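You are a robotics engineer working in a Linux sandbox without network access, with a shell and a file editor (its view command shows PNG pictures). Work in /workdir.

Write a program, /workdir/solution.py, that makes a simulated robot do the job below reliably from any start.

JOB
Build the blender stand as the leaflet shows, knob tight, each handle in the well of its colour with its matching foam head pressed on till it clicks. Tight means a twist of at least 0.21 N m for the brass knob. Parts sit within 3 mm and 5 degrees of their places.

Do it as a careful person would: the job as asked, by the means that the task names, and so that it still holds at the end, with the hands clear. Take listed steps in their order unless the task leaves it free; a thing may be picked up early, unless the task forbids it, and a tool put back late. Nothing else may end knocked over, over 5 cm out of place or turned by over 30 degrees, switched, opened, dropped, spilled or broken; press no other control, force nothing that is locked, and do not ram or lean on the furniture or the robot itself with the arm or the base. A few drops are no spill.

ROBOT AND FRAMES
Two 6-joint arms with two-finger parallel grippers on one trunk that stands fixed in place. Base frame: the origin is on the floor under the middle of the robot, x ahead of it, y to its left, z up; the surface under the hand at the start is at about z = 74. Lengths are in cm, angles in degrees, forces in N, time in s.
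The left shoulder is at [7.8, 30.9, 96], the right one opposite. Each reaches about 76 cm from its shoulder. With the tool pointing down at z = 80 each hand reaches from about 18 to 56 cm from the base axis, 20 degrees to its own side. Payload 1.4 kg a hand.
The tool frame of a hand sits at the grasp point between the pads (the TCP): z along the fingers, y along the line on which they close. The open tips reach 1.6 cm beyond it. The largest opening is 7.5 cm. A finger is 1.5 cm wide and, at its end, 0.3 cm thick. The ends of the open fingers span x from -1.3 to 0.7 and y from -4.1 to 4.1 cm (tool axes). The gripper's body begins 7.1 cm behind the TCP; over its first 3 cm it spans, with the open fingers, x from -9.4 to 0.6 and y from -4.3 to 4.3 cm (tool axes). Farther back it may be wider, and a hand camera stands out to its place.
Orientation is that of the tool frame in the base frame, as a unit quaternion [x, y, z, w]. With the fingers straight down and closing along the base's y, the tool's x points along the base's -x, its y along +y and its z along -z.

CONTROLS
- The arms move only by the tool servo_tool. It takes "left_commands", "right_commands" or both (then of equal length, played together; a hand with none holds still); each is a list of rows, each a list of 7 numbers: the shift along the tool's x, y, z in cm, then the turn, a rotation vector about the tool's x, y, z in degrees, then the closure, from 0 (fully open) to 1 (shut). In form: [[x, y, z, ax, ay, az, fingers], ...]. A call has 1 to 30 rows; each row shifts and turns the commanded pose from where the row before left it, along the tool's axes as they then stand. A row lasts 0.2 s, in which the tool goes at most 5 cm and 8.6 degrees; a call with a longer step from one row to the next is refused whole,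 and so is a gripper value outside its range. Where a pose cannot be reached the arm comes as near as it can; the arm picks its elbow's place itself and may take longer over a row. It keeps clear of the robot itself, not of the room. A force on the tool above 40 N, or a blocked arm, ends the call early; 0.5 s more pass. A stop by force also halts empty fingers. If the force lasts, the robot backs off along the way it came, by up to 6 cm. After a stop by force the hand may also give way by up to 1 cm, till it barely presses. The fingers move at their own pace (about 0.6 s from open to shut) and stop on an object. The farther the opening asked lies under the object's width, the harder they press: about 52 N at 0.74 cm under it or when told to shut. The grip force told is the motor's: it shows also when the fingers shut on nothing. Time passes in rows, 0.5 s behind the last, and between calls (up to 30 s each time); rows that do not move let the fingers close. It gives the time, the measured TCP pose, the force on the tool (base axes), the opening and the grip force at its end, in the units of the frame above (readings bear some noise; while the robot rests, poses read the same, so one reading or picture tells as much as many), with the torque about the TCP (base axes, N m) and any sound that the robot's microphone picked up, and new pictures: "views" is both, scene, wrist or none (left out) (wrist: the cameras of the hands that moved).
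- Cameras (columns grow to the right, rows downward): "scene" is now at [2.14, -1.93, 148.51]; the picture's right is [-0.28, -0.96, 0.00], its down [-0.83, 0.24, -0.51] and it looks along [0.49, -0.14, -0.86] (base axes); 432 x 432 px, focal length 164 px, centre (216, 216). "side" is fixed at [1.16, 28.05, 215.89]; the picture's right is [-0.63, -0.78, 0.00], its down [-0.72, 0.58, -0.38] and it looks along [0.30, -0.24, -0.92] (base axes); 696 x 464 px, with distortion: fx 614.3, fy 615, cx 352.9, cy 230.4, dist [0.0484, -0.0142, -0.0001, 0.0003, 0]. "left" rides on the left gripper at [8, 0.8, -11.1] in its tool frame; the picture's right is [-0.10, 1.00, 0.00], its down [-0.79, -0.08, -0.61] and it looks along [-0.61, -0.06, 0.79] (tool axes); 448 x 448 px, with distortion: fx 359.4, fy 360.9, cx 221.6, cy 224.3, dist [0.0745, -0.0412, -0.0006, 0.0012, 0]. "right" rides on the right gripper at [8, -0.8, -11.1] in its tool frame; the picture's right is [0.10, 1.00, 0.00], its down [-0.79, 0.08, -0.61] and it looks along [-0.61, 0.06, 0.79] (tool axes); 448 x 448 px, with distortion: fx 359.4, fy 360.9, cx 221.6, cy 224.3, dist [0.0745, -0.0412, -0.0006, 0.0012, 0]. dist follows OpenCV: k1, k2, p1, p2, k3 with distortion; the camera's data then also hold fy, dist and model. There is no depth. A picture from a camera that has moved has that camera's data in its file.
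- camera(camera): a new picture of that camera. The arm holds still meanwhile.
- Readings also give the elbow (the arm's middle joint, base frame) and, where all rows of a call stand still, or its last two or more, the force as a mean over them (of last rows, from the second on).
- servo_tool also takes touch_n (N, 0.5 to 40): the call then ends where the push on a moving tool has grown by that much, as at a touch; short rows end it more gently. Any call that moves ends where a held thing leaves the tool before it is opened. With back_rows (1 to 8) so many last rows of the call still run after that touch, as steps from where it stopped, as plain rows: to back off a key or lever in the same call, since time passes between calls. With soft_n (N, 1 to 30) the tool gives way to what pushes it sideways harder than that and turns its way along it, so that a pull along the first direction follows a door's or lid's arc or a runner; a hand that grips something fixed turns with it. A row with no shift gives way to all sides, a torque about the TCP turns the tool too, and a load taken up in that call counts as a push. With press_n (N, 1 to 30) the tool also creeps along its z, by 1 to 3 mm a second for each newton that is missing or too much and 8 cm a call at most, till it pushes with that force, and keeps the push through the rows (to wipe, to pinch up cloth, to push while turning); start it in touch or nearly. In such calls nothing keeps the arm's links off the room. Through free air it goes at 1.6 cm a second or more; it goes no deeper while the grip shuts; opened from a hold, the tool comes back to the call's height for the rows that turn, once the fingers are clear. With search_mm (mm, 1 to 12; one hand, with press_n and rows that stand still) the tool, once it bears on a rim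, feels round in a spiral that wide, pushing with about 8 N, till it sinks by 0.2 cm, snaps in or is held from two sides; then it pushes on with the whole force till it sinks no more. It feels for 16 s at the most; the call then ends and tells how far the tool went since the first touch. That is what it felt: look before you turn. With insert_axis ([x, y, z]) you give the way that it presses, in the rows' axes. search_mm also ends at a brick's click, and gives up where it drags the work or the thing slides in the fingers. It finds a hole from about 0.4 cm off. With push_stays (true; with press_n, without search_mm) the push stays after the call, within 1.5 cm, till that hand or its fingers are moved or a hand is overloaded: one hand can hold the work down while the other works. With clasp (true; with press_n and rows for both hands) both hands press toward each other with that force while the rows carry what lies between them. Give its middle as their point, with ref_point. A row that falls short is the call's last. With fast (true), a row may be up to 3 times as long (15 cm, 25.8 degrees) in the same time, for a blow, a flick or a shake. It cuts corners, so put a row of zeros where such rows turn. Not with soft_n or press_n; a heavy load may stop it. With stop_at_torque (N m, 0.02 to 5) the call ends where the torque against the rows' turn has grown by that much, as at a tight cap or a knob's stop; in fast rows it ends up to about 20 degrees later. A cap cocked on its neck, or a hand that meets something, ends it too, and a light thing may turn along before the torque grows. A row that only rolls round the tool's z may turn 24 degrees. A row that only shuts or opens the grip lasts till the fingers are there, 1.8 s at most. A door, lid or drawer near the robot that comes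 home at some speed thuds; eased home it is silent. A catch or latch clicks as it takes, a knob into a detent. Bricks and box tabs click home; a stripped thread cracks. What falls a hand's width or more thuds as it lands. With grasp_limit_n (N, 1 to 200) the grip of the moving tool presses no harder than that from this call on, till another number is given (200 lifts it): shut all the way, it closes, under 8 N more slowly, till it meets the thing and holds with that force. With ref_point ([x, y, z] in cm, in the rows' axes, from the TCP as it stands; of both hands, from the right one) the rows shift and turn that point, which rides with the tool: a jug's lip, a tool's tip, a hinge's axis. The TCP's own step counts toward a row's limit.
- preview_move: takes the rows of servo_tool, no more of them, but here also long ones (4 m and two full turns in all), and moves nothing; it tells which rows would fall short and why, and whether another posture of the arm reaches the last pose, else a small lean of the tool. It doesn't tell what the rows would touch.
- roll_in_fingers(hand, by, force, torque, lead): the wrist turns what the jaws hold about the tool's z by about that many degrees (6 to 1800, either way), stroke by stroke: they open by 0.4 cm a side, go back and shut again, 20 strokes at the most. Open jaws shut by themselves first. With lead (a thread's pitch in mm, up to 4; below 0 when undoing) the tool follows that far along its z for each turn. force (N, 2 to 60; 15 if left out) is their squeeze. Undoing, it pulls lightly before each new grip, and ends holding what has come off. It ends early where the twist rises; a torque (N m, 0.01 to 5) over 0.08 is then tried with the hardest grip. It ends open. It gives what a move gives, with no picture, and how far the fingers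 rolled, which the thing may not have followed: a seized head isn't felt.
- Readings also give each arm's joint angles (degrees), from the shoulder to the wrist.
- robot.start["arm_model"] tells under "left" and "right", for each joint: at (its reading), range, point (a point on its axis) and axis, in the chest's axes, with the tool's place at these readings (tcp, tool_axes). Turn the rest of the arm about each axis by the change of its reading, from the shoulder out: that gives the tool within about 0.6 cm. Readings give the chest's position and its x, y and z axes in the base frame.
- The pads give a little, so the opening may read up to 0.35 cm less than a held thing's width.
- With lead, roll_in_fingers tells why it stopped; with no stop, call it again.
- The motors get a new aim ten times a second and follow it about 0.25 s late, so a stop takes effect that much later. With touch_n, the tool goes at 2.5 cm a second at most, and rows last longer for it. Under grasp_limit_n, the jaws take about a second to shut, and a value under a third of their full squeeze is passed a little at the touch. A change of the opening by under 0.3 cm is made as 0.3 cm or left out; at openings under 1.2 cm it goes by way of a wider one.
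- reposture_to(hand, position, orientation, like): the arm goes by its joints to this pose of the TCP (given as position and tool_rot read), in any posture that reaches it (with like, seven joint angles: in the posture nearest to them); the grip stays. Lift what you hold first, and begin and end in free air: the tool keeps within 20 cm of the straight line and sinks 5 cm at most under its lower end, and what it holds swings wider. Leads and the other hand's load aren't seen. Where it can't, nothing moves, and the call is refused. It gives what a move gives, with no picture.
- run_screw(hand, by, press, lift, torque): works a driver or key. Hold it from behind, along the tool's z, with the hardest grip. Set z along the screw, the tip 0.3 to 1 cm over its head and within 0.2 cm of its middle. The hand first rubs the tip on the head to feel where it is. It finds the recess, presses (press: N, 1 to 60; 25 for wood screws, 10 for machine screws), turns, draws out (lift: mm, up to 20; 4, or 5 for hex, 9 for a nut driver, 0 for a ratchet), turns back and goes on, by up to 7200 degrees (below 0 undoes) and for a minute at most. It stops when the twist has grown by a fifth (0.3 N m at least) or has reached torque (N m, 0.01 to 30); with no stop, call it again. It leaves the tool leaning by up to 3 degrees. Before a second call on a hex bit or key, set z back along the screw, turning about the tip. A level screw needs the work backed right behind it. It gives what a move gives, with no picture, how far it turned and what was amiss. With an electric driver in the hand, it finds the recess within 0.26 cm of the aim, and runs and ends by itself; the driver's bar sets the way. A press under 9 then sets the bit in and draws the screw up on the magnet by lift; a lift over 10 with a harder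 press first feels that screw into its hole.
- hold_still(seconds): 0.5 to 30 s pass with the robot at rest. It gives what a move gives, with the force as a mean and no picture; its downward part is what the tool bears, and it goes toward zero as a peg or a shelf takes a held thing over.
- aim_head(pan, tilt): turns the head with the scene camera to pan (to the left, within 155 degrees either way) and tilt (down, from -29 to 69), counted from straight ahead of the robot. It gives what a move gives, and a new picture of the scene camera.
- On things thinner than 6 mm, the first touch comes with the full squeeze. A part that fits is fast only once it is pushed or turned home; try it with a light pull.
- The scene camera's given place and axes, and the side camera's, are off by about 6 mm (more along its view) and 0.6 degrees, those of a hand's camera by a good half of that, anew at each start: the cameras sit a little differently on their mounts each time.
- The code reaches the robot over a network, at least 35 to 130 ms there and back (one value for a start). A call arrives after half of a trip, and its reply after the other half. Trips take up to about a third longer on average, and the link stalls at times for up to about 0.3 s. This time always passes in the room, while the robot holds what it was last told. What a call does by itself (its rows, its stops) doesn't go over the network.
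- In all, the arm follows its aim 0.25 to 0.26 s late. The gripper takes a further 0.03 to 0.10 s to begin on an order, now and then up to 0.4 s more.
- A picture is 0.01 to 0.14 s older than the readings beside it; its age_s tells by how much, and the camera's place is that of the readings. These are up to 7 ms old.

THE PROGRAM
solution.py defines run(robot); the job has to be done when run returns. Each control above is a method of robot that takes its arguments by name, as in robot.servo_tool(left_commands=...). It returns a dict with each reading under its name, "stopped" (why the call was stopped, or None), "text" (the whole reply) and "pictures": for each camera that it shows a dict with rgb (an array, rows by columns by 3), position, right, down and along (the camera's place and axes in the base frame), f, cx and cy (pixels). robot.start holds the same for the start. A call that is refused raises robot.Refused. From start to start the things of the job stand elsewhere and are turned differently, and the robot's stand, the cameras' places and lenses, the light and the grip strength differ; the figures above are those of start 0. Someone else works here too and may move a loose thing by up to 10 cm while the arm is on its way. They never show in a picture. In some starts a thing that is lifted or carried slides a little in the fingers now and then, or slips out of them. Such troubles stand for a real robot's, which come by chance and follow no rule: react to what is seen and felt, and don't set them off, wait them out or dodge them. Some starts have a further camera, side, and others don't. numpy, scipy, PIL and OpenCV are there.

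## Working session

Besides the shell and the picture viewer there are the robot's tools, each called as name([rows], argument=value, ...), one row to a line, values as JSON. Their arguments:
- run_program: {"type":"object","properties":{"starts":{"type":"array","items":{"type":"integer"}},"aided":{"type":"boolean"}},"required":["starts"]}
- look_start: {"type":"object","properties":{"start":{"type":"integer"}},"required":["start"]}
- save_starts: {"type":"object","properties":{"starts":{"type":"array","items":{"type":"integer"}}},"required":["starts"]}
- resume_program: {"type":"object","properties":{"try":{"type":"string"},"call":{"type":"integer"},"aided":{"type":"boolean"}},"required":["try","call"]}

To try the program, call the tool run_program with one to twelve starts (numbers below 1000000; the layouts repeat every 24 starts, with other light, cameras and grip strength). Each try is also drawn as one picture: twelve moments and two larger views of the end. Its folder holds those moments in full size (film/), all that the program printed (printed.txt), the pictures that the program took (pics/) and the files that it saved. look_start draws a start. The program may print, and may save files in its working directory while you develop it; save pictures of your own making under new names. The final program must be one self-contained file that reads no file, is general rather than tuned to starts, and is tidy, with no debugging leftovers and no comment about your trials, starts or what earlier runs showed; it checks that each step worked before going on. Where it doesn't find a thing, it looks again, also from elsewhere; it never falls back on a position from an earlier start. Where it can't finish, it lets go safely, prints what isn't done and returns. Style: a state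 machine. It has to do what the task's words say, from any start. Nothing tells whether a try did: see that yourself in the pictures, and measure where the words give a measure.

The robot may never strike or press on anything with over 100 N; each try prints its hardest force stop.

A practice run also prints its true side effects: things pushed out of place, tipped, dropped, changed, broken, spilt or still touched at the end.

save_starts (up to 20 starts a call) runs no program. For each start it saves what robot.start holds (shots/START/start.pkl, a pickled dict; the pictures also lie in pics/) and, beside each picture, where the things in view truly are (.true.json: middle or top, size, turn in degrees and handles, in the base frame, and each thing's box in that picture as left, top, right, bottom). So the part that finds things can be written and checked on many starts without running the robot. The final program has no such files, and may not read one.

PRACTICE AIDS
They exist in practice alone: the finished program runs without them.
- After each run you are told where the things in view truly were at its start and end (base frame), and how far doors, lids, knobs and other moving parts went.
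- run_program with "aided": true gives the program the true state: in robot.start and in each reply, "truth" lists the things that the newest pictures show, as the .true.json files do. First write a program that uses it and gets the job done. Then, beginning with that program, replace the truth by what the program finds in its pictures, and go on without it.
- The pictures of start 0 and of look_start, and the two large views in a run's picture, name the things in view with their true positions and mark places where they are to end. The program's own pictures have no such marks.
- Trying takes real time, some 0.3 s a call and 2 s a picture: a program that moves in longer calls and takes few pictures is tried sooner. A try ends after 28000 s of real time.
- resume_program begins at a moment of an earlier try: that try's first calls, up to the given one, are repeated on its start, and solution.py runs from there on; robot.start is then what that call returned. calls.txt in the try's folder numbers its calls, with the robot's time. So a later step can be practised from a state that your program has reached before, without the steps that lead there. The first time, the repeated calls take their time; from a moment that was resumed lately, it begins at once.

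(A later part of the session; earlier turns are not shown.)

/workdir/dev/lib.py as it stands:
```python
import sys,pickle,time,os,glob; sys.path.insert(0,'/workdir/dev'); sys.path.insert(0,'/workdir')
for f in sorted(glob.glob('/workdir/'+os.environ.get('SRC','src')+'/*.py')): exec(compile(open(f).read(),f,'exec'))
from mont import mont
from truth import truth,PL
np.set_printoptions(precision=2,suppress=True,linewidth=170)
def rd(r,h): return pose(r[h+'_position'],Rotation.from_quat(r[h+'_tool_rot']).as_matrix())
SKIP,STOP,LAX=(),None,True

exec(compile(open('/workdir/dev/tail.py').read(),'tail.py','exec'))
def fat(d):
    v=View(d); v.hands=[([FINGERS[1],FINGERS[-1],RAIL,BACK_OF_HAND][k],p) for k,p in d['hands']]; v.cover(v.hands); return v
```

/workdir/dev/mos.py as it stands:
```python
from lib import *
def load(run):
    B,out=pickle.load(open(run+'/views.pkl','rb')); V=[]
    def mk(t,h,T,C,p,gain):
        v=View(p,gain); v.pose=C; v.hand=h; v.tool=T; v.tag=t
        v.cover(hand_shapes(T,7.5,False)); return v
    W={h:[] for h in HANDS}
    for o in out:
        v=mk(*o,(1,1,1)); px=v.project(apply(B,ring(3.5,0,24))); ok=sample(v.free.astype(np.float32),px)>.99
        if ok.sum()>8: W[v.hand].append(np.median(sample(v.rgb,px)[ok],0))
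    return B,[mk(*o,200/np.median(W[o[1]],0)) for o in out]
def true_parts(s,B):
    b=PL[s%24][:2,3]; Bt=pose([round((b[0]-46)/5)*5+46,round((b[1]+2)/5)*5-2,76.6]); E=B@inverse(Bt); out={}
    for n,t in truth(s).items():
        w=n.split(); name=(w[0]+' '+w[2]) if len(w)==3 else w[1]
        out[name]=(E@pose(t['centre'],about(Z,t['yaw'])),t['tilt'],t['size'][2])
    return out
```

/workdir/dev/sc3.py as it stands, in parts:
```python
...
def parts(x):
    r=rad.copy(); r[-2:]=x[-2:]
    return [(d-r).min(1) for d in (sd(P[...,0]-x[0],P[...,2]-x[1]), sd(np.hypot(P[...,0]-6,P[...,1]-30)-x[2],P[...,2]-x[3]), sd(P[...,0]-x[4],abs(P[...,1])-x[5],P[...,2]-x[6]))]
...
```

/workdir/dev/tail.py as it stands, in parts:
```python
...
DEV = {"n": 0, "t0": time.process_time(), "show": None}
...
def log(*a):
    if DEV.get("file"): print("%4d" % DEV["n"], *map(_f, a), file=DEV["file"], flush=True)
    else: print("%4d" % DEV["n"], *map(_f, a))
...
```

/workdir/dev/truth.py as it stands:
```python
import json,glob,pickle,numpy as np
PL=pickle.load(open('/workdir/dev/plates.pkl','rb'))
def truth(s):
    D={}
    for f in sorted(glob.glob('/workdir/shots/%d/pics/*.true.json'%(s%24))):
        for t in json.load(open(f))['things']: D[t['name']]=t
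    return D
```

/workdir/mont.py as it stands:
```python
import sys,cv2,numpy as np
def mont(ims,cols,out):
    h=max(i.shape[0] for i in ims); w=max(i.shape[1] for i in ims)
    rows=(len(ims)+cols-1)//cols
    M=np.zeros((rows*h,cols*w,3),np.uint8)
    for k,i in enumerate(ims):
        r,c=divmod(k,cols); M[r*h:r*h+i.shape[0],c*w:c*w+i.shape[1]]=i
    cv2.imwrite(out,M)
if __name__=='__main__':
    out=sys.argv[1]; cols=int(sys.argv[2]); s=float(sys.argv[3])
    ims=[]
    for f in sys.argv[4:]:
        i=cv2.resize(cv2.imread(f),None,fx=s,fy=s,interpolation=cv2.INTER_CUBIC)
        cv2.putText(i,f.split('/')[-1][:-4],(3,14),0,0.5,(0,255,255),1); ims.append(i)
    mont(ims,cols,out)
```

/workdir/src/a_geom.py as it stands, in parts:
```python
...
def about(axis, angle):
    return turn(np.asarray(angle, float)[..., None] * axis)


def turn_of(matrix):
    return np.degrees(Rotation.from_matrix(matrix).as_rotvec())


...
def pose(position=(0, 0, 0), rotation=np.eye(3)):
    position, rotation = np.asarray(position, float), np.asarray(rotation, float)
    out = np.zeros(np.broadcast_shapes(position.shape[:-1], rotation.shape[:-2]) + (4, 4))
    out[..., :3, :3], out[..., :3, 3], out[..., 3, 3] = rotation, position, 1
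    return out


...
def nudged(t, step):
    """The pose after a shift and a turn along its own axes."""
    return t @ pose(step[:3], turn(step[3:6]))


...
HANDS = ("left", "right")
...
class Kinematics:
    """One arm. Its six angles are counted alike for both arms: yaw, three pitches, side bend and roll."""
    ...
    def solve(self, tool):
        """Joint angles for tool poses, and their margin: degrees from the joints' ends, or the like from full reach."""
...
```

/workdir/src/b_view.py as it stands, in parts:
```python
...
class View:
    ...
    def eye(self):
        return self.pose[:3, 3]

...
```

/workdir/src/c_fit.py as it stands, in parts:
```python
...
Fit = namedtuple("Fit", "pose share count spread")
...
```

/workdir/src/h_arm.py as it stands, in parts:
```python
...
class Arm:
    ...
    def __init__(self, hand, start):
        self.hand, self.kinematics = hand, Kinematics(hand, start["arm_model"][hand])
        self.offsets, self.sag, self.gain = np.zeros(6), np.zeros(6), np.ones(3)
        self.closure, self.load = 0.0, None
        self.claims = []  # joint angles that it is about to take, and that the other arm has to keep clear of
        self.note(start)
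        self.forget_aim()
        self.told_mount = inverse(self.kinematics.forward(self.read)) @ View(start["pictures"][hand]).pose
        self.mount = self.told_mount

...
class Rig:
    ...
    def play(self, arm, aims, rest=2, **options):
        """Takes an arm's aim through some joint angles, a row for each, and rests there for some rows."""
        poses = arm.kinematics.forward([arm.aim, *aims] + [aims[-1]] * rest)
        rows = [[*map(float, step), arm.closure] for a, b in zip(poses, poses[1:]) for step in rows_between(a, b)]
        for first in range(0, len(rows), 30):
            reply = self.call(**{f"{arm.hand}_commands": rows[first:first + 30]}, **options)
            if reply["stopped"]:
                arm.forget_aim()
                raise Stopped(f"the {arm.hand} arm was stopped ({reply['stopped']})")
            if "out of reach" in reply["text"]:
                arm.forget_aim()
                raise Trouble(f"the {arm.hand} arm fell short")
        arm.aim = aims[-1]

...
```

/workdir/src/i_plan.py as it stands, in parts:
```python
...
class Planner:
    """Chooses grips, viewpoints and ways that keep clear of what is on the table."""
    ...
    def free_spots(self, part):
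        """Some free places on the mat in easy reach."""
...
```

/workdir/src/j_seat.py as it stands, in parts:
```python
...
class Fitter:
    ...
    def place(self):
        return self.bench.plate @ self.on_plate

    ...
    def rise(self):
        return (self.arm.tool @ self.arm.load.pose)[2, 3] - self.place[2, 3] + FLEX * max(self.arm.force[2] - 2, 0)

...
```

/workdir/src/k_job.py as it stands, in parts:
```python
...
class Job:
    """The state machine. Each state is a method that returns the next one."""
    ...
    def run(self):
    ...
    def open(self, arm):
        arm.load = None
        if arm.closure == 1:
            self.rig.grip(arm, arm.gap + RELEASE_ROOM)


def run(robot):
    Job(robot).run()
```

```bash
cd /workdir && cat src/k_job.py src/g_find.py
```

```text
# ---------------------------------------------------------------------------------------------- the job

PATIENCE = 8  # troubles and detours with one part before it is given up


class Job:
    """The state machine. Each state is a method that returns the next one."""

    def __init__(self, robot):
        self.robot, self.rig = robot, Rig(robot)
        self.bench = self.planner = self.scout = None
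        self.part = self.choice = self.arm = self.fitter = None
        self.aside, self.shut_in = False, []  # whether the part is only to be set down elsewhere; others that are
        self.troubles, self.handle_checks, self.reviews = Counter(), Counter(), 0

    def run(self):
        state = self.survey
        while state:
            log("--", state.__name__, self.part.name if self.part else "")  # dev
            try:
                state = state()
            except (Trouble, ArithmeticError, ValueError, LookupError, cv2.error) as trouble:
                print(f"Trouble: {trouble}.")
                if not isinstance(trouble, Trouble): log("CRASH", traceback.format_exc())  # dev
                self.troubles[self.part] += 1
                state = self.recover if self.troubles[self.part] < PATIENCE + 3 else self.finish

    # ------------------------------------------------------------------ finding things

    def survey(self):
        """Finds the plate, calibrates the arms on it and maps the table."""
        for arm in self.rig.arms:
            self.rig.follow(arm, [arm.kinematics.solve(parking(arm))[0]], rest=0)
        scene = View(self.robot.aim_head(pan=0, tilt=55)["pictures"]["scene"])
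        rough, _ = spot_plate(scene, (25, -35), (75, 35))
        bench = self.bench = Bench(rough)
        self.planner = Planner(self.rig, bench)
        self.scout = Scout(self.rig, bench, self.planner)
        shots = self.scout.sweep(SURVEY + ROUND_THE_PLATE)
        sightings = [(shot, *seen) for shot in shots for seen in [sight_plate(shot, rough)] if seen]
        bench.frame = bench.plate = calibrate(self.rig.arms, sightings, rough)
        log("plate", self.bench.plate[:3, 3], heading(self.bench.plate[:3, 0]), len(sightings), [a.offsets for a in self.rig.arms])  # dev
        take_stock(bench, [view_of(shot) for shot in shots])
        self.shut_in = [part for part in bench.parts.values() if self.planner.shut_in(part)]
        log("shut in", [part.name for part in self.shut_in])  # dev
        return self.choose

    def choose(self):
        """The next part of the leaflet's first open step: far seats first, and what gave trouble last."""
        todo = [part for part in self.bench.parts.values() if not part.seated]
        if not todo:
            return self.review
        self.shut_in = [part for part in self.shut_in if self.troubles[part] < 3]
        part = min(self.shut_in or todo, key=lambda p: (p.step, self.troubles[p] // 3, -self.bench.seat(p)[0, 3]))
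        self.part, self.aside, self.fitter = part, bool(self.shut_in), None
        if self.part.name in SKIP: self.part.seated = True; return self.choose  # dev
        if self.part.kind == STOP: return None  # dev
        return self.locate if self.troubles[part] < PATIENCE else self.finish

    def locate(self):
        """Takes a close look at the part. After trouble with a head, its handle is looked at first."""
        part = self.part
        if part.kind == "head" and self.troubles[part] > self.handle_checks[part]:
            self.handle_checks[part], handle = self.troubles[part], self.bench.parts[part.mates[0]]
            if handle.seated and not part.fast and not self.scout.witness(handle):
                handle.seated = False
                return self.choose
        found = None if part.pose is None else self.scout.inspect(part, part.pose)
        if found is None:
            part.lose()
            found = self.scout.hunt(part, part.last_seen)
        if found is None:
            self.troubles[part] += 1
            raise Trouble(f"the {part.name} is nowhere to be seen")
        part.pose, part.keyed = found, not part.square or slope_of(found) < 25
        return self.plan

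    def plan(self):
        """Chooses the arm and the grip. Where there is none, a part that is in the way is moved first."""
        self.choice = self.planner.pick(self.part, self.aside)
        if self.choice is not None:
            return self.approach
        blocker = None if self.aside else self.planner.blocker(self.part)
        if blocker is None:
            raise Trouble(f"no way to take the {self.part.name}")
        self.part, self.aside = blocker, True
        return self.locate

    # ------------------------------------------------------------------ taking a part

    def approach(self):
        part, choice = self.part, self.choice
        arm, part.pose = choice.arm, choice.pose
        self.arm = arm
        log("pick", arm.hand, "cost", choice.cost, "angles", arm.kinematics.solve(choice.pose @ choice.grip)[0], "tilt", angle_between((choice.pose @ choice.grip)[:3, 2], -Z))  # dev
        self.scout.park(self.rig.other(arm))
        self.rig.grip(arm, part.width + PICK_ROOM, rows=0)
        self.scout.go(arm, shifted(part.pose @ choice.grip, PICK_RISE * Z))
        views = self.rig.look(arm)
        found = refit(sights_of(self.bench, views, part), part.known_shape, part.pose, pose(part.middle),
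                      [0.4, 0.4, 0.3, 1.5, 1.5, 1.5])
        log("hover", found.pose[:3, 3] - part.pose[:3, 3], "share", found.share, found.count)  # dev
        show("hover", views, part.shape, found.pose)  # dev
        if found.share < 0.45:
            raise Trouble(f"the {part.name} isn't where it was")
        part.pose = found.pose
        return self.grasp

    def grasp(self):
        part, arm, rig = self.part, self.arm, self.rig
        place, tool = part.pose, part.pose @ self.choice.grip
        rig.straight(arm, shifted(tool, 1.2 * Z))
        rig.steer(arm, shifted(tool, 0.6 * Z))
        rig.steer(arm, tool)
        before = arm.tool  # dev
        rig.grip(arm, 0)
        log("grasp: miss", step_to(before, tool), "gap", arm.gap, "of", part.width, "force", arm.force, "moved", step_to(before, arm.tool))  # dev
        if not part.fills(arm.gap):
            raise Trouble(f"the fingers missed the {part.name}")
        arm.load = Load(part, inverse(arm.tool) @ place)
        part.lose()
        if self.bench.over_seat(part, place):
            seat = self.bench.seat(part)
            spin = heading(place[:3, 0]) - heading(seat[:3, 0])
            self.fitter = Fitter(self.scout, arm, seat @ pose(rotation=about(Z, spin - wrap(spin, 90) * part.square)))
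            return self.align
        rig.straight(arm, shifted(arm.tool, PICK_RISE * Z))
        return self.heft

    def heft(self):
        """Sees how the part lies in the fingers."""
        views = self.rig.look(self.arm)
        was = self.arm.tool @ self.arm.load.pose  # dev
        found = measure_held(self.bench, self.arm, views, [0.15, 0.15, 0.15, 2, 3, 2])
        log("held", step_to(was, found.pose), "share", found.share, found.count, "gap", self.arm.gap)  # dev
        show("held", views, self.part.shape, found.pose)  # dev
        return self.carry

    def carry(self):
        part, arm = self.part, self.arm
        place, to_seat = self.planner.put(arm, self.aside)
        fitter = Fitter(self.scout, arm, place)
        log("put", to_seat, place[:3, 3], "slope", slope_of(place), "angles", arm.kinematics.solve(fitter.tool_for(0))[0], "tilt", angle_between(fitter.tool_for(0)[:3, 2], -Z))  # dev
        self.scout.park(self.rig.other(arm))
        self.scout.go(arm, fitter.tool_for(part.entry + 2 if to_seat else 4), pace=2.0)
        self.fitter = fitter
        return self.align if to_seat else self.set_down

    def set_down(self):
        """Puts the part on the mat, to take it anew."""
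        self.fitter.touch_down()
        self.part.pose = self.arm.tool @ self.arm.load.pose
        self.let_go(PICK_RISE)
        self.troubles[self.part] += 1
        self.shut_in = [part for part in self.shut_in if part is not self.part]
        return self.choose

    # ------------------------------------------------------------------ putting it in

    def align(self):
        part, fitter = self.part, self.fitter
        fitter.call_observer()
        for rise in (1.4, 0.5):
            if fitter.rise() > part.entry + rise:
                fitter.lower(part.entry + rise, 0.3, 12)
            fitter.sight()
        return {"knob": self.screw_on, "head": self.press_on}.get(part.kind, self.insert)

    def insert(self):
        if self.part.square:
            self.fitter.slide_on()
        else:
            self.fitter.sink()
        return self.release

    def screw_on(self):
        fitter = self.fitter
        fitter.enter(self.part.entry, 0.35, 5)
        fitter.aside = pose()
        self.scout.park(self.rig.other(self.arm))
        Turner(self.rig, self.planner, self.arm, fitter.tool_for(fitter.rise() - 0.1)).tighten()
        return self.release

    def press_on(self):
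        self.fitter.press_on()
        return self.release

    def let_go(self, rise):
        arm = self.arm
        self.rig.grip(arm, self.part.width + RELEASE_ROOM)
        arm.load = None
        self.rig.straight(arm, shifted(arm.tool, rise * Z))

    def release(self):
        part = self.part
        top = STUD_TOP - part.seat[2] if part.square else part.height
        rise, part.pose = self.fitter.rise(), self.fitter.place
        self.let_go(max(top + 1.8 - part.grip - rise, 2))
        return self.check

    def check(self):
        part = self.part
        views, slack = self.scout.anchored_views(self.rig.arms, apply(part.pose, part.grip * Z))
        part.seated = confirm(self.bench, views, slack, part) or self.scout.witness(part)
        if not part.seated:
            raise Trouble(f"the {part.name} isn't in its place")
        return self.choose

    # ------------------------------------------------------------------ troubles and the end

    def recover(self):
        """Goes on with a part that is still in the hand, or sets it down for a new grip; else starts that part anew."""
        part, arm, fitter = self.part, self.arm, self.fitter
        if part is None:
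            return self.survey
        if arm is None or arm.load is None:
            return self.open_up
        self.fitter = None
        if not part.fills(arm.gap):
            arm.load, part.last_seen = None, apply(arm.tool, PAD)
            return self.open_up
        if part.fast:
            part.pose = arm.tool @ arm.load.pose
            self.let_go(3)
            return self.check if part.kind == "head" else self.choose
        self.rig.straight(arm, fitter.tool_for(part.entry + 2) if fitter else shifted(arm.tool, Z))
        self.aside = self.aside or self.troubles[part] % 2 == 0 or self.troubles[part] >= PATIENCE
        return self.carry if self.aside else self.heft

    def open_up(self):
        if self.arm is not None and self.arm.closure == 1:
            self.rig.grip(self.arm, self.part.width + RELEASE_ROOM)
        return self.choose

    def review(self):
        """Looks the finished stand over from both sides."""
        self.reviews += 1
        views, slack, middle = [], [], self.bench.plate[:3, 3] + 7 * Z
        for arm in self.rig.arms:
            self.scout.park(self.rig.other(arm))
            for aside in (-35, 35):
                yaw = heading(middle - arm.kinematics.root) + aside
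                self.scout.go(arm, self.scout.viewpoint(arm, middle, 34, 62, facing(yaw, 15)))
                seen = self.scout.anchored_views([arm], middle)
                views, slack = views + seen[0], slack + seen[1]
        for part in self.bench.parts.values():
            if part.name != "spacer":
                part.seated = confirm(self.bench, views, slack, part) or self.scout.witness(part)
        done = all(part.seated for part in self.bench.parts.values())
        return self.finish if done or self.reviews > 2 else self.choose

    def finish(self):
        """Sets down what is still held, takes both hands clear and tells how things stand."""
        for arm, step in itertools.product(self.rig.arms, (self.unload, self.open, self.scout.park)) if self.scout else ():
            try:
                step(arm)
            except Trouble as trouble:
                print(f"Trouble: {trouble}.")
        undone = [part.name for part in (self.bench.parts if self.bench else all_parts()).values() if not part.seated]
        print(f"Not done: {', '.join(undone)}." if undone else "The stand is built.")

    def unload(self, arm):
        if arm.load is not None and not arm.load.part.fast:
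            held = arm.tool @ arm.load.pose
            height = held[2, 3] - arm.load.part.depth(held[:3, 2]) - self.bench.floor(held[:3, 3])
            Fitter(self.scout, arm, shifted(held, -height * Z)).touch_down()

    def open(self, arm):
        arm.load = None
        if arm.closure == 1:
            self.rig.grip(arm, arm.gap + RELEASE_ROOM)


def run(robot):
    Job(robot).run()


# ---------------------------------------------------------------------------------------------- finding the parts

SURE = 0.72  # a likeness that leaves no doubt


def dot(a, b):
    return (a * b).sum(-1, keepdims=True)


def rim_of(part, feet, axes, sight, side):
    """Points round the outline of a part at each of many poses, and the outward directions there."""
    angles = np.radians(np.arange(15, 360, 30))[:, None]
    outward = np.cos(angles) * side + np.sin(angles) * np.cross(sight, side)
    radial = unit(outward - dot(outward, axes) * axes)
    corner = (dot(outward, axes) * part.profile[:, 1] + dot(outward, radial) * part.profile[:, 0]).argmax(-1)
    rim = feet + axes * part.profile[corner, 1:2] + radial * part.profile[corner, :1]
    walls = part.stations[(part.stations[:, 2] > 0.9) & (part.stations[:, 0] > part.radius / 3)]
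    for sign in (1, -1):
        rim = np.concatenate([rim, feet + axes * walls[:, 1:2] + sign * side * walls[:, :1]], 1)
        outward = np.concatenate([outward, sign * side + 0 * walls[:, :1]], 1)
    return rim, outward


def likeness_in(view, part, feet, axes):
    """How well a picture shows a part at each of many poses, and how much of it is in view there.

    A coloured part has to fill its outline and no more. The white one is told by its edges and its shading.
    """
    feet, axes, white = feet[:, None], axes[:, None], part.material == "white"
    sight = unit(feet + axes * part.height / 2 - view.eye)
    side = unit(np.cross(axes, sight) + 1e-6)
    rim, outward = rim_of(part, feet, axes, sight, side)
    gap = 0.2 if white else 0.25 + part.radius / 30
    outside = view.project(rim + gap * outward)
    shown = sample(view.free, outside)
    count = 12 if white else 6
    r, z, across, along, area, coloured = np.repeat(part.stations, count, 0).T[..., None]
    angles = np.tile(np.arange(0.5, count) * 2 * np.pi / count, len(part.stations))[:, None]
    radial = np.cos(angles) * side + np.sin(angles) * np.cross(axes, side)
    normals, pixels = radial * across + axes * along, view.project(feet + axes * z + radial * r * (1 if white else 0.85))
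    weight = (np.maximum(-dot(normals, sight), 0) * area)[..., 0] * sample(view.free, pixels)

    def mean(values, weights=weight):
        return (values * weights).sum(1) / (weights.sum(1) + 1e-6)

    mask = view.mask(part.material)
    if white:
        step = np.log((sample(view.value, view.project(rim - gap * outward)) + 20) / (sample(view.value, outside) + 20))
        seen, lit = sample(view.value, pixels), (0.6 + 0.4 * normals[..., 2]) * coloured[:, 0]
        bright, seen, lit = mean(seen), seen - mean(seen)[:, None], lit - mean(lit)[:, None]
        shading = mean(seen * lit) / np.sqrt((mean(seen ** 2) + (0.08 * bright) ** 2) * mean(lit ** 2) + 1e-6)
        score = (0.6 * shading + 0.5 * mean(np.tanh(abs(step) / 0.15), shown)) * mean(sample(mask, pixels))
        return score * ramp(bright, 50, 80), shown.mean(1)
    seen = sample(mask, pixels)
    behind_wood = sample(view.mask("wood"), pixels) * (1 - seen) * (part.kind == "handle")
    body = mean(1 - abs(seen - coloured[:, 0]), weight * (1 - 0.75 * behind_wood)) * ramp(mean(seen), 0, 0.2)
    return body * (1 - mean(sample(mask, outside), shown)), shown.mean(1)


def likeness(views, part, feet, axes):
    """The same over several pictures; a near one counts more."""
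    total, weights = 0, 1e-3
    for view in views:
        score, shown = likeness_in(view, part, feet, axes)
        weight = ramp(shown, 0.4, 1) * 30 / np.linalg.norm(feet - view.eye, axis=1)
        total, weights = total + score * weight, weights + weight
    return total / (weights + 0.12)


def on_bore(view, part, place):
    """A part's pose shifted onto the mouth of its bore in a picture, and how dark that is against all of its rim."""
    height = part.height * (apply(inverse(place), view.eye)[2] > 0)
    shifts = level_grid((-0.5, -0.5), (0.51, 0.51), 0, 0.05).reshape(-1, 1, 3)
    light = np.array([sample(view.mask("bright"), view.project(apply(place, ring(radius, height, 16) + shifts)))
                      for radius in (0.3, 0.5, 0.72, 0.9)])
    best = (light[2:] - light[:2]).sum((0, 2)).argmax()
    return place @ pose(shifts[best, 0]), 1 - light[0, best].mean() / (np.sort(light[2:, best].max(0))[1] + 1e-6)


def bore_seen(views, part, place):
    """Whether the mouth of a part's bore shows, if any of some pictures looks into it."""
    middle = apply(place, part.height / 2 * Z)
    darks = [on_bore(view, part, place)[1] for view in views if abs(unit(view.eye - middle) @ place[:3, 2]) > 0.5]
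    log("  bore", darks)  # dev
    return max(darks, default=1) > 0.15


def best_views(views, point, count):
    """The nearest pictures that show a point."""
    showing = [view for view in views if sample(view.free, view.project(point[None])) > 0.99]
    return sorted(showing, key=lambda view: np.linalg.norm(view.eye - point))[:count]


def seeds(bench, views, part, near=None):
    """Spots where the pictures agree on a part's material, just above the table or at its top if it stands."""
    spots = []
    for height in (0.9, part.height - 0.8) if part.height > 3 else (0.9,):
        points = bench.level(0)
        points[..., 2] = np.maximum(bench.floor(points), MAT_TOP) + height
        allowed = (bench.local(points)[..., 0] > bench.mat[0, 0] - 5) & (bench.to_leaflet(points) > -0.5)
        if near is not None:
            allowed &= np.linalg.norm(points[..., :2] - near[:2], axis=-1) < 14
        field = agreed(views, points, "odd" if part.material == "white" else part.material)
        size = max(0.5, part.radius / 2) / MAP_STEP
        field = (cv2.GaussianBlur(field, (0, 0), size) - 0.8 * cv2.GaussianBlur(field, (0, 0), 3.5 * size)) * allowed
        peaks = (field >= cv2.dilate(field, np.ones((7, 7)))) & (field > 0.04)
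        spots += list(points[peaks][np.argsort(-field[peaks])[:12 if part.material in ("white", "wood") else 6]])
    return spots


def rest(bench, part, middles, axes):
    """The feet of a part that rests on what is under given middles."""
    feet = middles - axes * part.height / 2
    feet[:, 2] = bench.floor(middles) + part.depth(axes)
    return feet


def polish(bench, views, part, foot, axis, spread):
    """A random search near a pose: spread gives its steps along the table, upward, and of the axis."""
    rng = np.random.default_rng(0)
    middle = foot + axis * part.height / 2
    for scale in (1, 0.7, 0.45, 0.3):
        noise = rng.normal(size=(120, 6)) * np.array(spread)[[0, 0, 1, 2, 2, 2]] * scale
        noise[0] = 0
        middles, axes = middle + noise[:, :3], unit(axis + noise[:, 3:])
        feet = middles - axes * part.height / 2
        feet[:, 2] = np.maximum(feet[:, 2], bench.floor(middles, -1.5) + part.depth(axes) - 0.15)
        feet[:, 2] = np.minimum(feet[:, 2], bench.floor(middles, 1.5) + part.depth(axes) + 0.15)
        scores = likeness(views, part, feet, axes)
        best = scores.argmax()
        middle, axis = feet[best] + axes[best] * part.height / 2, axes[best]
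    return scores[best], feet[best], axis


def search_at(bench, views, part, seed, slopes):
    """The likeliest pose of a part through a spot, with its axis at one of some slopes from upright."""
    views = best_views(views, seed, 5)
    axes = np.vstack([about(Z, np.arange(0, 360, 20 if 0 < slope < 180 else 360)) @ about(Y, slope) @ Z
                      for slope in slopes])
    offsets = level_grid((-0.8, -0.8), (0.9, 0.9), 0, 0.4 if len(axes) < 5 else 0.8).reshape(-1, 3)
    slides = np.arange(-3, 3.1, 1.5) if part.height > 6 and len(axes) > 5 else np.zeros(1)
    a, o, s = np.indices((len(axes), len(offsets), len(slides))).reshape(3, -1)
    feet = rest(bench, part, seed + offsets[o] + axes[a] * slides[s, None], axes[a])
    scores = likeness(views, part, feet, axes[a]) + np.zeros(len(a))
    best = scores.argmax()
    if scores[best] < 0.25:
        return scores[best], feet[best], axes[a[best]]
    return polish(bench, views, part, feet[best], axes[a[best]], (0.3, 0.25, 0.15 * (len(axes) > 1)))


def slopes_of(part):
    """The slopes from upright at which a part may come to rest."""
    return [] if part.name == "disc" else [45, 90] if part.reversible or part.height > 6 else [45, 90, 135, 180]


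def search(bench, views, part, near=None):
    """The likeliest poses of a part in some pictures, as (score, pose), the best first."""
    def weighed(found, doubt):
        _, foot, axis = found
        place, middle = pose(foot, swing(Z, axis)), foot + axis * part.height / 2
        score = np.sum(likeness(best_views(views, middle, 6), part, foot[None], axis[None]))
        room = bench.clearance(middle[None, None], min(part.radius, 0.6), (part.name,), False)
        return score - doubt - 0.3 * (room[0] < -0.3), place

    spots = seeds(bench, views, part, near)
    found = [weighed(search_at(bench, views, part, seed, [0]), 0) for seed in spots]
    if slopes_of(part) and max([score for score, _ in found] + [0]) < SURE:
        found += [weighed(search_at(bench, views, part, seed, slopes_of(part)), 0.04) for seed in spots
                  if seed[2] < bench.floor(seed) + 2]
    return sorted(found, key=lambda option: -option[0])


def unexplained(bench, views, part):
    """The pictures without the other things that might hide a part or pass for it."""
    others = [(other.shape, other.pose) for other in bench.parts.values() if other is not part
                            and other.pose is not None and part.material in (other.material, "white")]
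    if part.material != "white":
        field = [(FIELDS[part.material], bench.plate)] if part.material in FIELDS and not bench.parts["disc"].seated else []
        return [view.without(others + field) for view in views]
    views = [view.without(others + bench.racks + [(PLATE, bench.plate), (POST, bench.plate)]) for view in views]
    for view in views:
        view.masks["odd"] = bench.oddness(view)
    return views


def take_stock(bench, views):
    """Maps the table and finds all parts on it: first the tall ones and those that leave no doubt."""
    bench.find_mat(views)
    bench.find_leaflet(views)
    bench.clutter = []
    parts = sorted(bench.parts.values(), key=lambda part: (part.name == "sleeve", -max(part.height, 2 * part.radius)))
    for least in (SURE, 0.2):
        for part in parts:
            if part.pose is None:
                found = search(bench, unexplained(bench, views, part), part)
                if found and found[0][0] > least:
                    part.pose = found[0][1]
                    log("found", part.name, found[0][0], part.middle, slope_of(part.pose))  # dev
            if part.name in ("disc", "spacer"):
                bench.find_clutter(views)
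```

```bash
cd /workdir && (python -m pyflakes solution.py 2>&1 | head -20); ls dev; cat dev/t3.py; cat dev/rp.py
```

```text
python3.13: No module named pyflakes
b1.py
b2.py
big.py
cal1.py
cal2.py
cal3.py
cal4.py
cal5.py
core.py
dump.py
e1.py
e2.py
e3.py
e4.py
e5.py
e6.py
e7.py
ed.py
h1.py
h2.py
h3.py
h4.py
k1.py
k2.py
kin0.py
lib.py
lib0.py
meas1.py
meas2.py
mos.py
p1.py
plates.pkl
plot.py
q1.py
replay.py
rp.py
s1.py
s2.py
sc.py
sc2.py
sc3.py
seq.py
sh.py
slim.py
sv.py
t.py
t10.py
t11.py
t12.py
t13.py
t14.py
t15.py
t16.py
t17.py
t18.py
t19.py
t2.py
t20.py
t21.py
t22.py
t23.py
t24.py
t3.py
t4.py
t5.py
t6.py
t7.py
tail.py
truth.py
vis0.py
w1.py
w2.py
x1.py
x2.py
x3.py
from mos import *
class R: pass
for s in map(int,sys.argv[1:]):
    r=R(); r.start=pickle.load(open('/workdir/shots/%d/start.pkl'%s,'rb')); rig=Rig(r)
    b0=PL[s][:2,3]; B=pose([round((b0[0]-46)/5)*5+46,round((b0[1]+2)/5)*5-2,76.6]); b=Bench(B); b.clutter=[]
    b.mat=np.array([[-21.5,-34],[12.8,34]]); b.leaflet=B@pose([16.5,0,-2.6],about(Y,30))
    f='/workdir/runs/008_start%d/bench.pkl'%s
    if os.path.exists(f): d=pickle.load(open(f,'rb')); b.leaflet=B@inverse(d['plate'])@d['leaflet']; b.clutter=d['clutter']
    for n,(T,tilt,h) in true_parts(s,B).items():
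        if n not in b.parts: continue
        p=b.parts[n]; p.keyed=tilt<25 or not p.square; R_=T[:3,:3]@about(Y,tilt if tilt>35 else 0); p.pose=pose(T[:3,3]-R_[:,2]*p.height/2,R_)
    P=Planner(rig,b); out=[]; t0=time.time()
    si=[p for p in b.parts.values() if P.shut_in(p)]
    for p in si:
        c=P.pick(p,True); c.arm.load=Load(p,inverse(c.grip)); pl,seat=P.put(c.arm,True); c.arm.load=None; out.append('EARLY %s c%.0f t%.0f'%(p.name,c.cost,angle_between((c.pose@c.grip)[:3,2],-Z))); p.pose=pose(pl[:3,3]*[1,1,0]+[0,0,74.8]) if slope_of(pl)<30 else pl; p.keyed=slope_of(pl)<30 or not p.square
    for n,p in b.parts.items():
        if p.pose is not None:
            try:
                c=P.pick(p)
                if c is None: bl=P.blocker(p); out.append('%s BLOCKED by %s'%(n,bl and bl.name)); p.pose=b.seat(p); continue
                c.arm.load=Load(p,inverse(c.grip)); pl,seat=P.put(c.arm); c.arm.load=None
                T=c.pose@c.grip; tilt=angle_between(T[:3,2],-Z)
                if c.cost>5 or not seat: out.append('%s %s c%.0f t%.0f%s'%(n,c.arm.hand[0],c.cost,tilt,'' if seat else ' DOWN%.0f'%angle_between(pl[:3,2],Z)))
            except Trouble as e: out.append(str(e).upper())
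        p.pose=b.seat(p); p.seated=True
    print(s,B[:2,3],'; '.join(out),'%.0fs'%(time.time()-t0),flush=True)
from replay import *
import lib
a=sys.argv; replay('/workdir/runs/'+a[1],int(a[2]),int(a[3]),a[4].split(',') if len(a)>4 else None,quiet=True)
```

```bash
cd /workdir/dev && cat mos.py lib.py | head -60; python - <<'E'
import pickle
l=pickle.load(open('/workdir/runs/016_start0/log.pkl','rb'))
n,k,r=l[5]; print(n,k.keys()); print({a:b for a,b in r.items() if a!='pictures'})
E
```

```text
from lib import *
def load(run):
    B,out=pickle.load(open(run+'/views.pkl','rb')); V=[]
    def mk(t,h,T,C,p,gain):
        v=View(p,gain); v.pose=C; v.hand=h; v.tool=T; v.tag=t
        v.cover(hand_shapes(T,7.5,False)); return v
    W={h:[] for h in HANDS}
    for o in out:
        v=mk(*o,(1,1,1)); px=v.project(apply(B,ring(3.5,0,24))); ok=sample(v.free.astype(np.float32),px)>.99
        if ok.sum()>8: W[v.hand].append(np.median(sample(v.rgb,px)[ok],0))
    return B,[mk(*o,200/np.median(W[o[1]],0)) for o in out]
def true_parts(s,B):
    b=PL[s%24][:2,3]; Bt=pose([round((b[0]-46)/5)*5+46,round((b[1]+2)/5)*5-2,76.6]); E=B@inverse(Bt); out={}
    for n,t in truth(s).items():
        w=n.split(); name=(w[0]+' '+w[2]) if len(w)==3 else w[1]
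        out[name]=(E@pose(t['centre'],about(Z,t['yaw'])),t['tilt'],t['size'][2])
    return out
import sys,pickle,time,os,glob; sys.path.insert(0,'/workdir/dev'); sys.path.insert(0,'/workdir')
for f in sorted(glob.glob('/workdir/'+os.environ.get('SRC','src')+'/*.py')): exec(compile(open(f).read(),f,'exec'))
from mont import mont
from truth import truth,PL
np.set_printoptions(precision=2,suppress=True,linewidth=170)
def rd(r,h): return pose(r[h+'_position'],Rotation.from_quat(r[h+'_tool_rot']).as_matrix())
SKIP,STOP,LAX=(),None,True

exec(compile(open('/workdir/dev/tail.py').read(),'tail.py','exec'))
def fat(d):
    v=View(d); v.hands=[([FINGERS[1],FINGERS[-1],RAIL,BACK_OF_HAND][k],p) for k,p in d['hands']]; v.cover(v.hands); return v
servo_tool dict_keys(['views', 'left_commands'])
{'stopped': None, 'text': "t: 10.1\nleft_position: [23.87, 8.67, 100.86]\nleft_tool_rot: [0.383, 0.922, -0.021, 0.05]\nleft_wrist_force: [0.3, -0.5, 1.5]\nleft_mean force: [-0.63, 1.1, 1.13]\nleft_ft_torque: [0.01, 0.09, -0.06]\nleft_finger_gap: 7.51\nleft_gripper_force: 0.1\nleft_joint angles: [49.6, 5.6, 0.0, 91.5, 76.8, 90.4, 4.5]\nleft_elbow: [9.01, 26.5, 122.3]\nright_position: [25.83, -44.9, 103.02]\nright_tool_rot: [0.259, 0.962, -0.022, 0.085]\nright_wrist_force: [2.5, -1.9, 1.7]\nright_mean force: [2.42, -1.06, 1.15]\nright_ft_torque: [-0.09, -0.02, -0.08]\nright_finger_gap: 7.51\nright_gripper_force: 0.2\nright_joint angles: [-36.7, -3.9, 0.0, 96.0, 77.9, 88.8, -6.4]\nright_elbow: [6.2, -30.11, 122.31]\nleft joints allow a turn about the tool's z of: [130.0, -120.0]\nchest position: [-0.01, 0.0, 95.99]\nchest axes: [[1.0, 0.0, 0.0], [0.0, 1.0, 0.0], [0.0, 0.0, 1.0]]\nhead pan, tilt: [-0.1, 55.1]", 't': 10.1, 'left_position': [23.87, 8.67, 100.86], 'left_tool_rot': [0.383, 0.922, -0.021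, 0.05], 'left_wrist_force': [0.3, -0.5, 1.5], 'left_mean force': [-0.63, 1.1, 1.13], 'left_ft_torque': [0.01, 0.09, -0.06], 'left_finger_gap': 7.51, 'left_gripper_force': 0.1, 'left_joint angles': [49.6, 5.6, 0.0, 91.5, 76.8, 90.4, 4.5], 'left_elbow': [9.01, 26.5, 122.3], 'right_position': [25.83, -44.9, 103.02], 'right_tool_rot': [0.259, 0.962, -0.022, 0.085], 'right_wrist_force': [2.5, -1.9, 1.7], 'right_mean force': [2.42, -1.06, 1.15], 'right_ft_torque': [-0.09, -0.02, -0.08], 'right_finger_gap': 7.51, 'right_gripper_force': 0.2, 'right_joint angles': [-36.7, -3.9, 0.0, 96.0, 77.9, 88.8, -6.4], 'right_elbow': [6.2, -30.11, 122.31], "left joints allow a turn about the tool's z of": [130.0, -120.0], 'chest position': [-0.01, 0.0, 95.99], 'chest axes': [[1.0, 0.0, 0.0], [0.0, 1.0, 0.0], [0.0, 0.0, 1.0]], 'head pan, tilt': [-0.1, 55.1]}
```

```bash
cd /workdir/dev && cat > mock.py <<'E'
# kinematic mock: exercises the motion/state code with perfect vision
import mos, lib
from mos import *
import random
G=lib.__dict__
s=int(sys.argv[1]); random.seed(s); FAIL=float(sys.argv[2]) if len(sys.argv)>2 else 0
start=pickle.load(open('/workdir/shots/%d/start.pkl'%s,'rb'))
class Robot:
    class Refused(Exception): pass
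    def __init__(s):
        s.start=start; s.kin={h:Kinematics(h,start['arm_model'][h]) for h in HANDS}
        s.cmd={h:rd(start,h) for h in HANDS}; s.gap={h:7.5 for h in HANDS}; s.t=0; s.job=None; s.tq=0; s.n=0; s.miss=0
    def reply(s,views=False,stopped=None,text=''):
        r={'stopped':stopped,'text':text,'t':s.t,'pictures':{}}
        for h in HANDS:
            T=s.cmd[h].copy(); F=np.array([0,0,1.5]); j=s.job; tq=0
            if j and j.fitter and j.arm.hand==h and j.arm.load:
                z=(T@j.arm.load.pose)[2,3]-j.fitter.place[2,3]
                floor=0.6 if j.part.kind=='knob' else 0.3 if j.part.kind=='head' and not getattr(j.part,'snapped',0) else 0
                if s.miss and np.linalg.norm((T@j.arm.load.pose)[:2,3]-j.fitter.place[:2,3])<1: floor=j.part.entry
                if z<floor:
                    T[2,3]+=floor-z; F[2]+=17*(floor-z)
                    if j.part.kind=='head' and F[2]>11 and floor<0.4 and floor>0: j.part.snapped=1; r['text']+=' sound: snap'
                if z>j.part.entry+0.6: s.miss=random.random()<FAIL
                if j.part.kind=='knob' and s.tq>2100: tq=min((s.tq-2100)*0.05,0.5)
            q,m=s.kin[h].solve(T)
            if m<-2.2: r['text']+=' out of reach'
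            a=np.zeros(7); a[[0,1,3,4,5,6]]=q*s.kin[h].sign+[0,0,0,0,90,0]
            r.update({h+'_joint angles':a,h+'_position':T[:3,3],h+'_tool_rot':Rotation.from_matrix(T[:3,:3]).as_quat(),h+'_finger_gap':s.gap[h],h+'_wrist_force':F,h+'_ft_torque':[0,0,0.08+tq]})
            if views: r['pictures'][h]=start['pictures'][h]
        return r
    def aim_head(s,**k): r=s.reply(); r['pictures']['scene']=start['pictures']['scene']; return r
    def servo_tool(s,views=None,stop_at_torque=None,**k):
        s.n+=1; stopped=None
        for h in HANDS:
            rows=k.get(h+'_commands')
            if not rows: continue
            assert len(rows)<=30
            for row in rows:
                assert np.linalg.norm(row[:3])<=5 and np.linalg.norm(row[3:6])<=8.6 and 0<=row[6]<=1
                old=s.cmd[h]; s.cmd[h]=nudged(old,np.array(row[:6])); s.t+=0.2
                s.gap[h]=7.5*(1-row[6]) if row[6]<1 else s.job.part.width-0.1
                if row[6]==1 and s.job.part.kind=='knob' and s.job.fitter and s.job.fitter.rise()<1:
                    s.tq-=turn_of(s.cmd[h][:3,:3]@old[:3,:3].T)[2]
                    if stop_at_torque and s.tq>2102: stopped='torque'; break
        s.t+=0.6
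        return s.reply(views,stopped)
b0=PL[s][:2,3]; B=pose([round((b0[0]-46)/5)*5+46,round((b0[1]+2)/5)*5-2,76.6])
def take_stock(b,views):
    b.clutter=[]; b.mat=np.array([[-21.5,-34],[12.8,34]]); b.leaflet=B@pose([16.5,0,-2.6],about(Y,30))
    for n,(T,tilt,h) in true_parts(s,B).items():
        if n not in b.parts: continue
        p=b.parts[n]; R_=T[:3,:3]@about(Y,tilt if tilt>35 else 0); p.pose=pose(T[:3,3]-R_[:,2]*p.height/2,R_)
    for p in b.parts.values():
        if p.pose is None: p.pose=pose(Planner(rob.job.rig,b).free_spots(p)[0])
def fit(sights,shape,start,pivot,sigma,spans=0,slack=0.05):
    assert len(np.ones(len(sights))*slack)==len(sights)
    return Fit(start,1.0,200,np.eye(6)*1e-4)
G.update(take_stock=take_stock,fit=fit,spot_plate=lambda *a:(B,8),sight_plate=lambda *a:None,calibrate=lambda *a:B,
  likeness=lambda v,p,f,a:np.ones(len(f)),keyed=lambda p,pl,v:pl,bore_seen=lambda *a:True,
  polish=lambda b,v,p,f,a,s:(1,f,a),search_at=lambda b,v,p,seed,sl:(1,p.pose[:3,3],p.pose[:3,2]) if p.pose is not None else (1,seed,Z))
DEV['file']=open('/tmp/mock%d.txt'%s,'w')
rob=Robot(); job=Job(rob); rob.job=job
G['print']=lambda *a,**k: __builtins__.print(*a,**k) if k else (log('PRINT',*a),__builtins__.print(*a))
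t0=time.time(); job.run(); __builtins__.print('sim',rob.t,'calls',rob.n,'cpu',time.time()-t0)
E
(timeout 560 python mock.py 0 0 2>&1 | tail -20) & (timeout 560 python mock.py 11 0.25 2>&1 | tail -20); wait
```

```text
Trouble: the knob doesn't get tight.
Trouble: the knob doesn't get tight.
Trouble: no room to turn the knob.
Trouble: no room to turn the knob.
Trouble: the knob doesn't get tight.
Trouble: no room to turn the knob.
Trouble: no room to turn the knob.
Trouble: the knob doesn't get tight.
Not done: knob, teal handle, blue handle, purple handle, pink handle, red handle, orange handle, yellow handle, green handle, teal head, blue head, purple head, pink head, red head, orange head, yellow head, green head.
sim 2457.9999999999204 calls 1062 cpu 19.67157006263733
Trouble: the knob doesn't get tight.
Trouble: the knob doesn't get tight.
Trouble: no room to turn the knob.
Trouble: the knob doesn't get tight.
Trouble: no room to turn the knob.
Trouble: the knob doesn't get tight.
Trouble: no room to turn the knob.
Trouble: no room to turn the knob.
Not done: knob, teal handle, blue handle, purple handle, pink handle, red handle, orange handle, yellow handle, green handle, teal head, blue head, purple head, pink head, red head, orange head, yellow head, green head.
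sim 2602.1999999998134 calls 1154 cpu 24.032495975494385
```

```bash
cd /workdir/dev && grep -n "turner\|stroke\|wring\|Trouble\|put " /tmp/mock0.txt | awk 'NR<12 || /turner|Trouble|wring|put/' | cut -c1-200 | head -40; grep -n "turner\|stroke" ../runs/016_start0/log.txt | head -8 | cut -c1-200
```

```text
16:   0 put True [46.00 -7.00 76.60] slope 0.00 angles [-43.27 44.75 92.17 3.06 -2.15 -2.44] tilt 40.07
69:   0 put True [46.00 -7.00 80.00] slope 0.00 angles [30.03 43.10 79.23 43.16 3.94 14.66] tilt 15.03
119:   0 put False [27.90 -18.39 74.90] slope 5.00 angles [-65.82 43.66 117.54 -41.29 -0.66 -0.52] tilt 60.09
144:   0 put True [46.00 -7.00 82.40] slope 0.00 angles [29.80 40.97 75.44 48.97 -3.85 -14.63] tilt 15.11
189:   0 put True [46.00 -7.00 86.40] slope 0.00 angles [-42.54 45.06 66.00 38.86 1.22 2.24] tilt 30.10
206:   0   turner 60.00 -55.00
207:   0   stroke 55.33 False twist 0.08 F [0.00 0.00 3.35] miss [0.13 -0.30 -0.08 0.63 0.21 -0.37] gap 2.86
208:   0   stroke 171.51 False twist 0.08 F [0.00 0.00 3.23] miss [0.03 -0.21 -0.05 0.41 -0.05 -0.24] gap 2.86
209:   0   stroke 287.63 False twist 0.08 F [0.00 0.00 3.85] miss [-0.04 -0.15 -0.05 0.26 -0.22 -0.15] gap 2.86
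210:   0   stroke 403.71 False twist 0.08 F [0.00 0.00 4.89] miss [-0.09 -0.12 -0.05 0.16 -0.33 -0.09] gap 2.86
211:   0   stroke 519.76 False twist 0.08 F [0.00 0.00 6.31] miss [-0.13 -0.10 -0.07 0.11 -0.39 -0.06] gap 2.86
244:   0 PRINT Trouble: the knob doesn't get tight.
260:   0   turner 60.00 -60.00
296:   0 PRINT Trouble: the knob doesn't get tight.
312:   0   turner 0.00 0.00
313:   0 PRINT Trouble: no room to turn the knob.
329:   0   turner 60.00 -60.00
365:   0 PRINT Trouble: the knob doesn't get tight.
381:   0   turner 0.00 0.00
382:   0 PRINT Trouble: no room to turn the knob.
398:   0   turner 60.00 -60.00
400:   0   wring [0 0.20 0.20 0.20 0.20 0.20 0.20 0.20 0.20 0.20 0.20 0.20 0.20 0.20 0.20 0.20 0.20 0.20 0.20 0.20 0.20 0.20 0.20 0.20 0.20 0.20 0.20 0.20 0.20 0.20 0.20 0.20 0.20 0.20 0.20 0.20 0.20 
435:   0 PRINT Trouble: the knob doesn't get tight.
451:   0   turner 0.00 0.00
452:   0 PRINT Trouble: no room to turn the knob.
468:   0   turner 0.00 0.00
469:   0 PRINT Trouble: no room to turn the knob.
267: 292   turner 40.00 -50.00
268: 294   stroke 49.74 False T [0.00 0.17 0.12] F [-9.12 6.66 -2.28] miss [-0.19 0.13 0.03 -0.23 -0.75 0.09] gap 2.97
269: 299   stroke 139.08 False T [0.07 0.10 0.13] F [-6.62 4.93 -2.41] miss [0.04 0.00 0.09 -0.02 0.40 0.01] gap 2.97
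270: 304   stroke 228.32 False T [-0.04 -0.08 0.09] F [-9.03 7.09 -2.03] miss [-0.02 0.03 0.04 -0.15 0.01 0.07] gap 2.97
271: 309   stroke 317.89 False T [0.09 -0.02 0.13] F [-0.06 -0.02 1.93] miss [-0.04 0.08 -0.03 -0.04 0.01 0.02] gap 2.97
272: 314   stroke 407.25 False T [0.01 0.15 0.10] F [-10.01 6.98 0.15] miss [0.06 0.07 0.21 -0.11 -0.24 0.04] gap 2.97
273: 319   stroke 496.39 False T [0.04 0.10 0.10] F [-9.38 7.08 -1.90] miss [0.01 0.03 0.07 -0.02 0.14 0.01] gap 2.97
274: 324   stroke 586.18 False T [0.09 0.01 0.13] F [-2.51 1.56 2.50] miss [-0.03 0.06 0.08 0.01 -0.07 -0.00] gap 2.97
```

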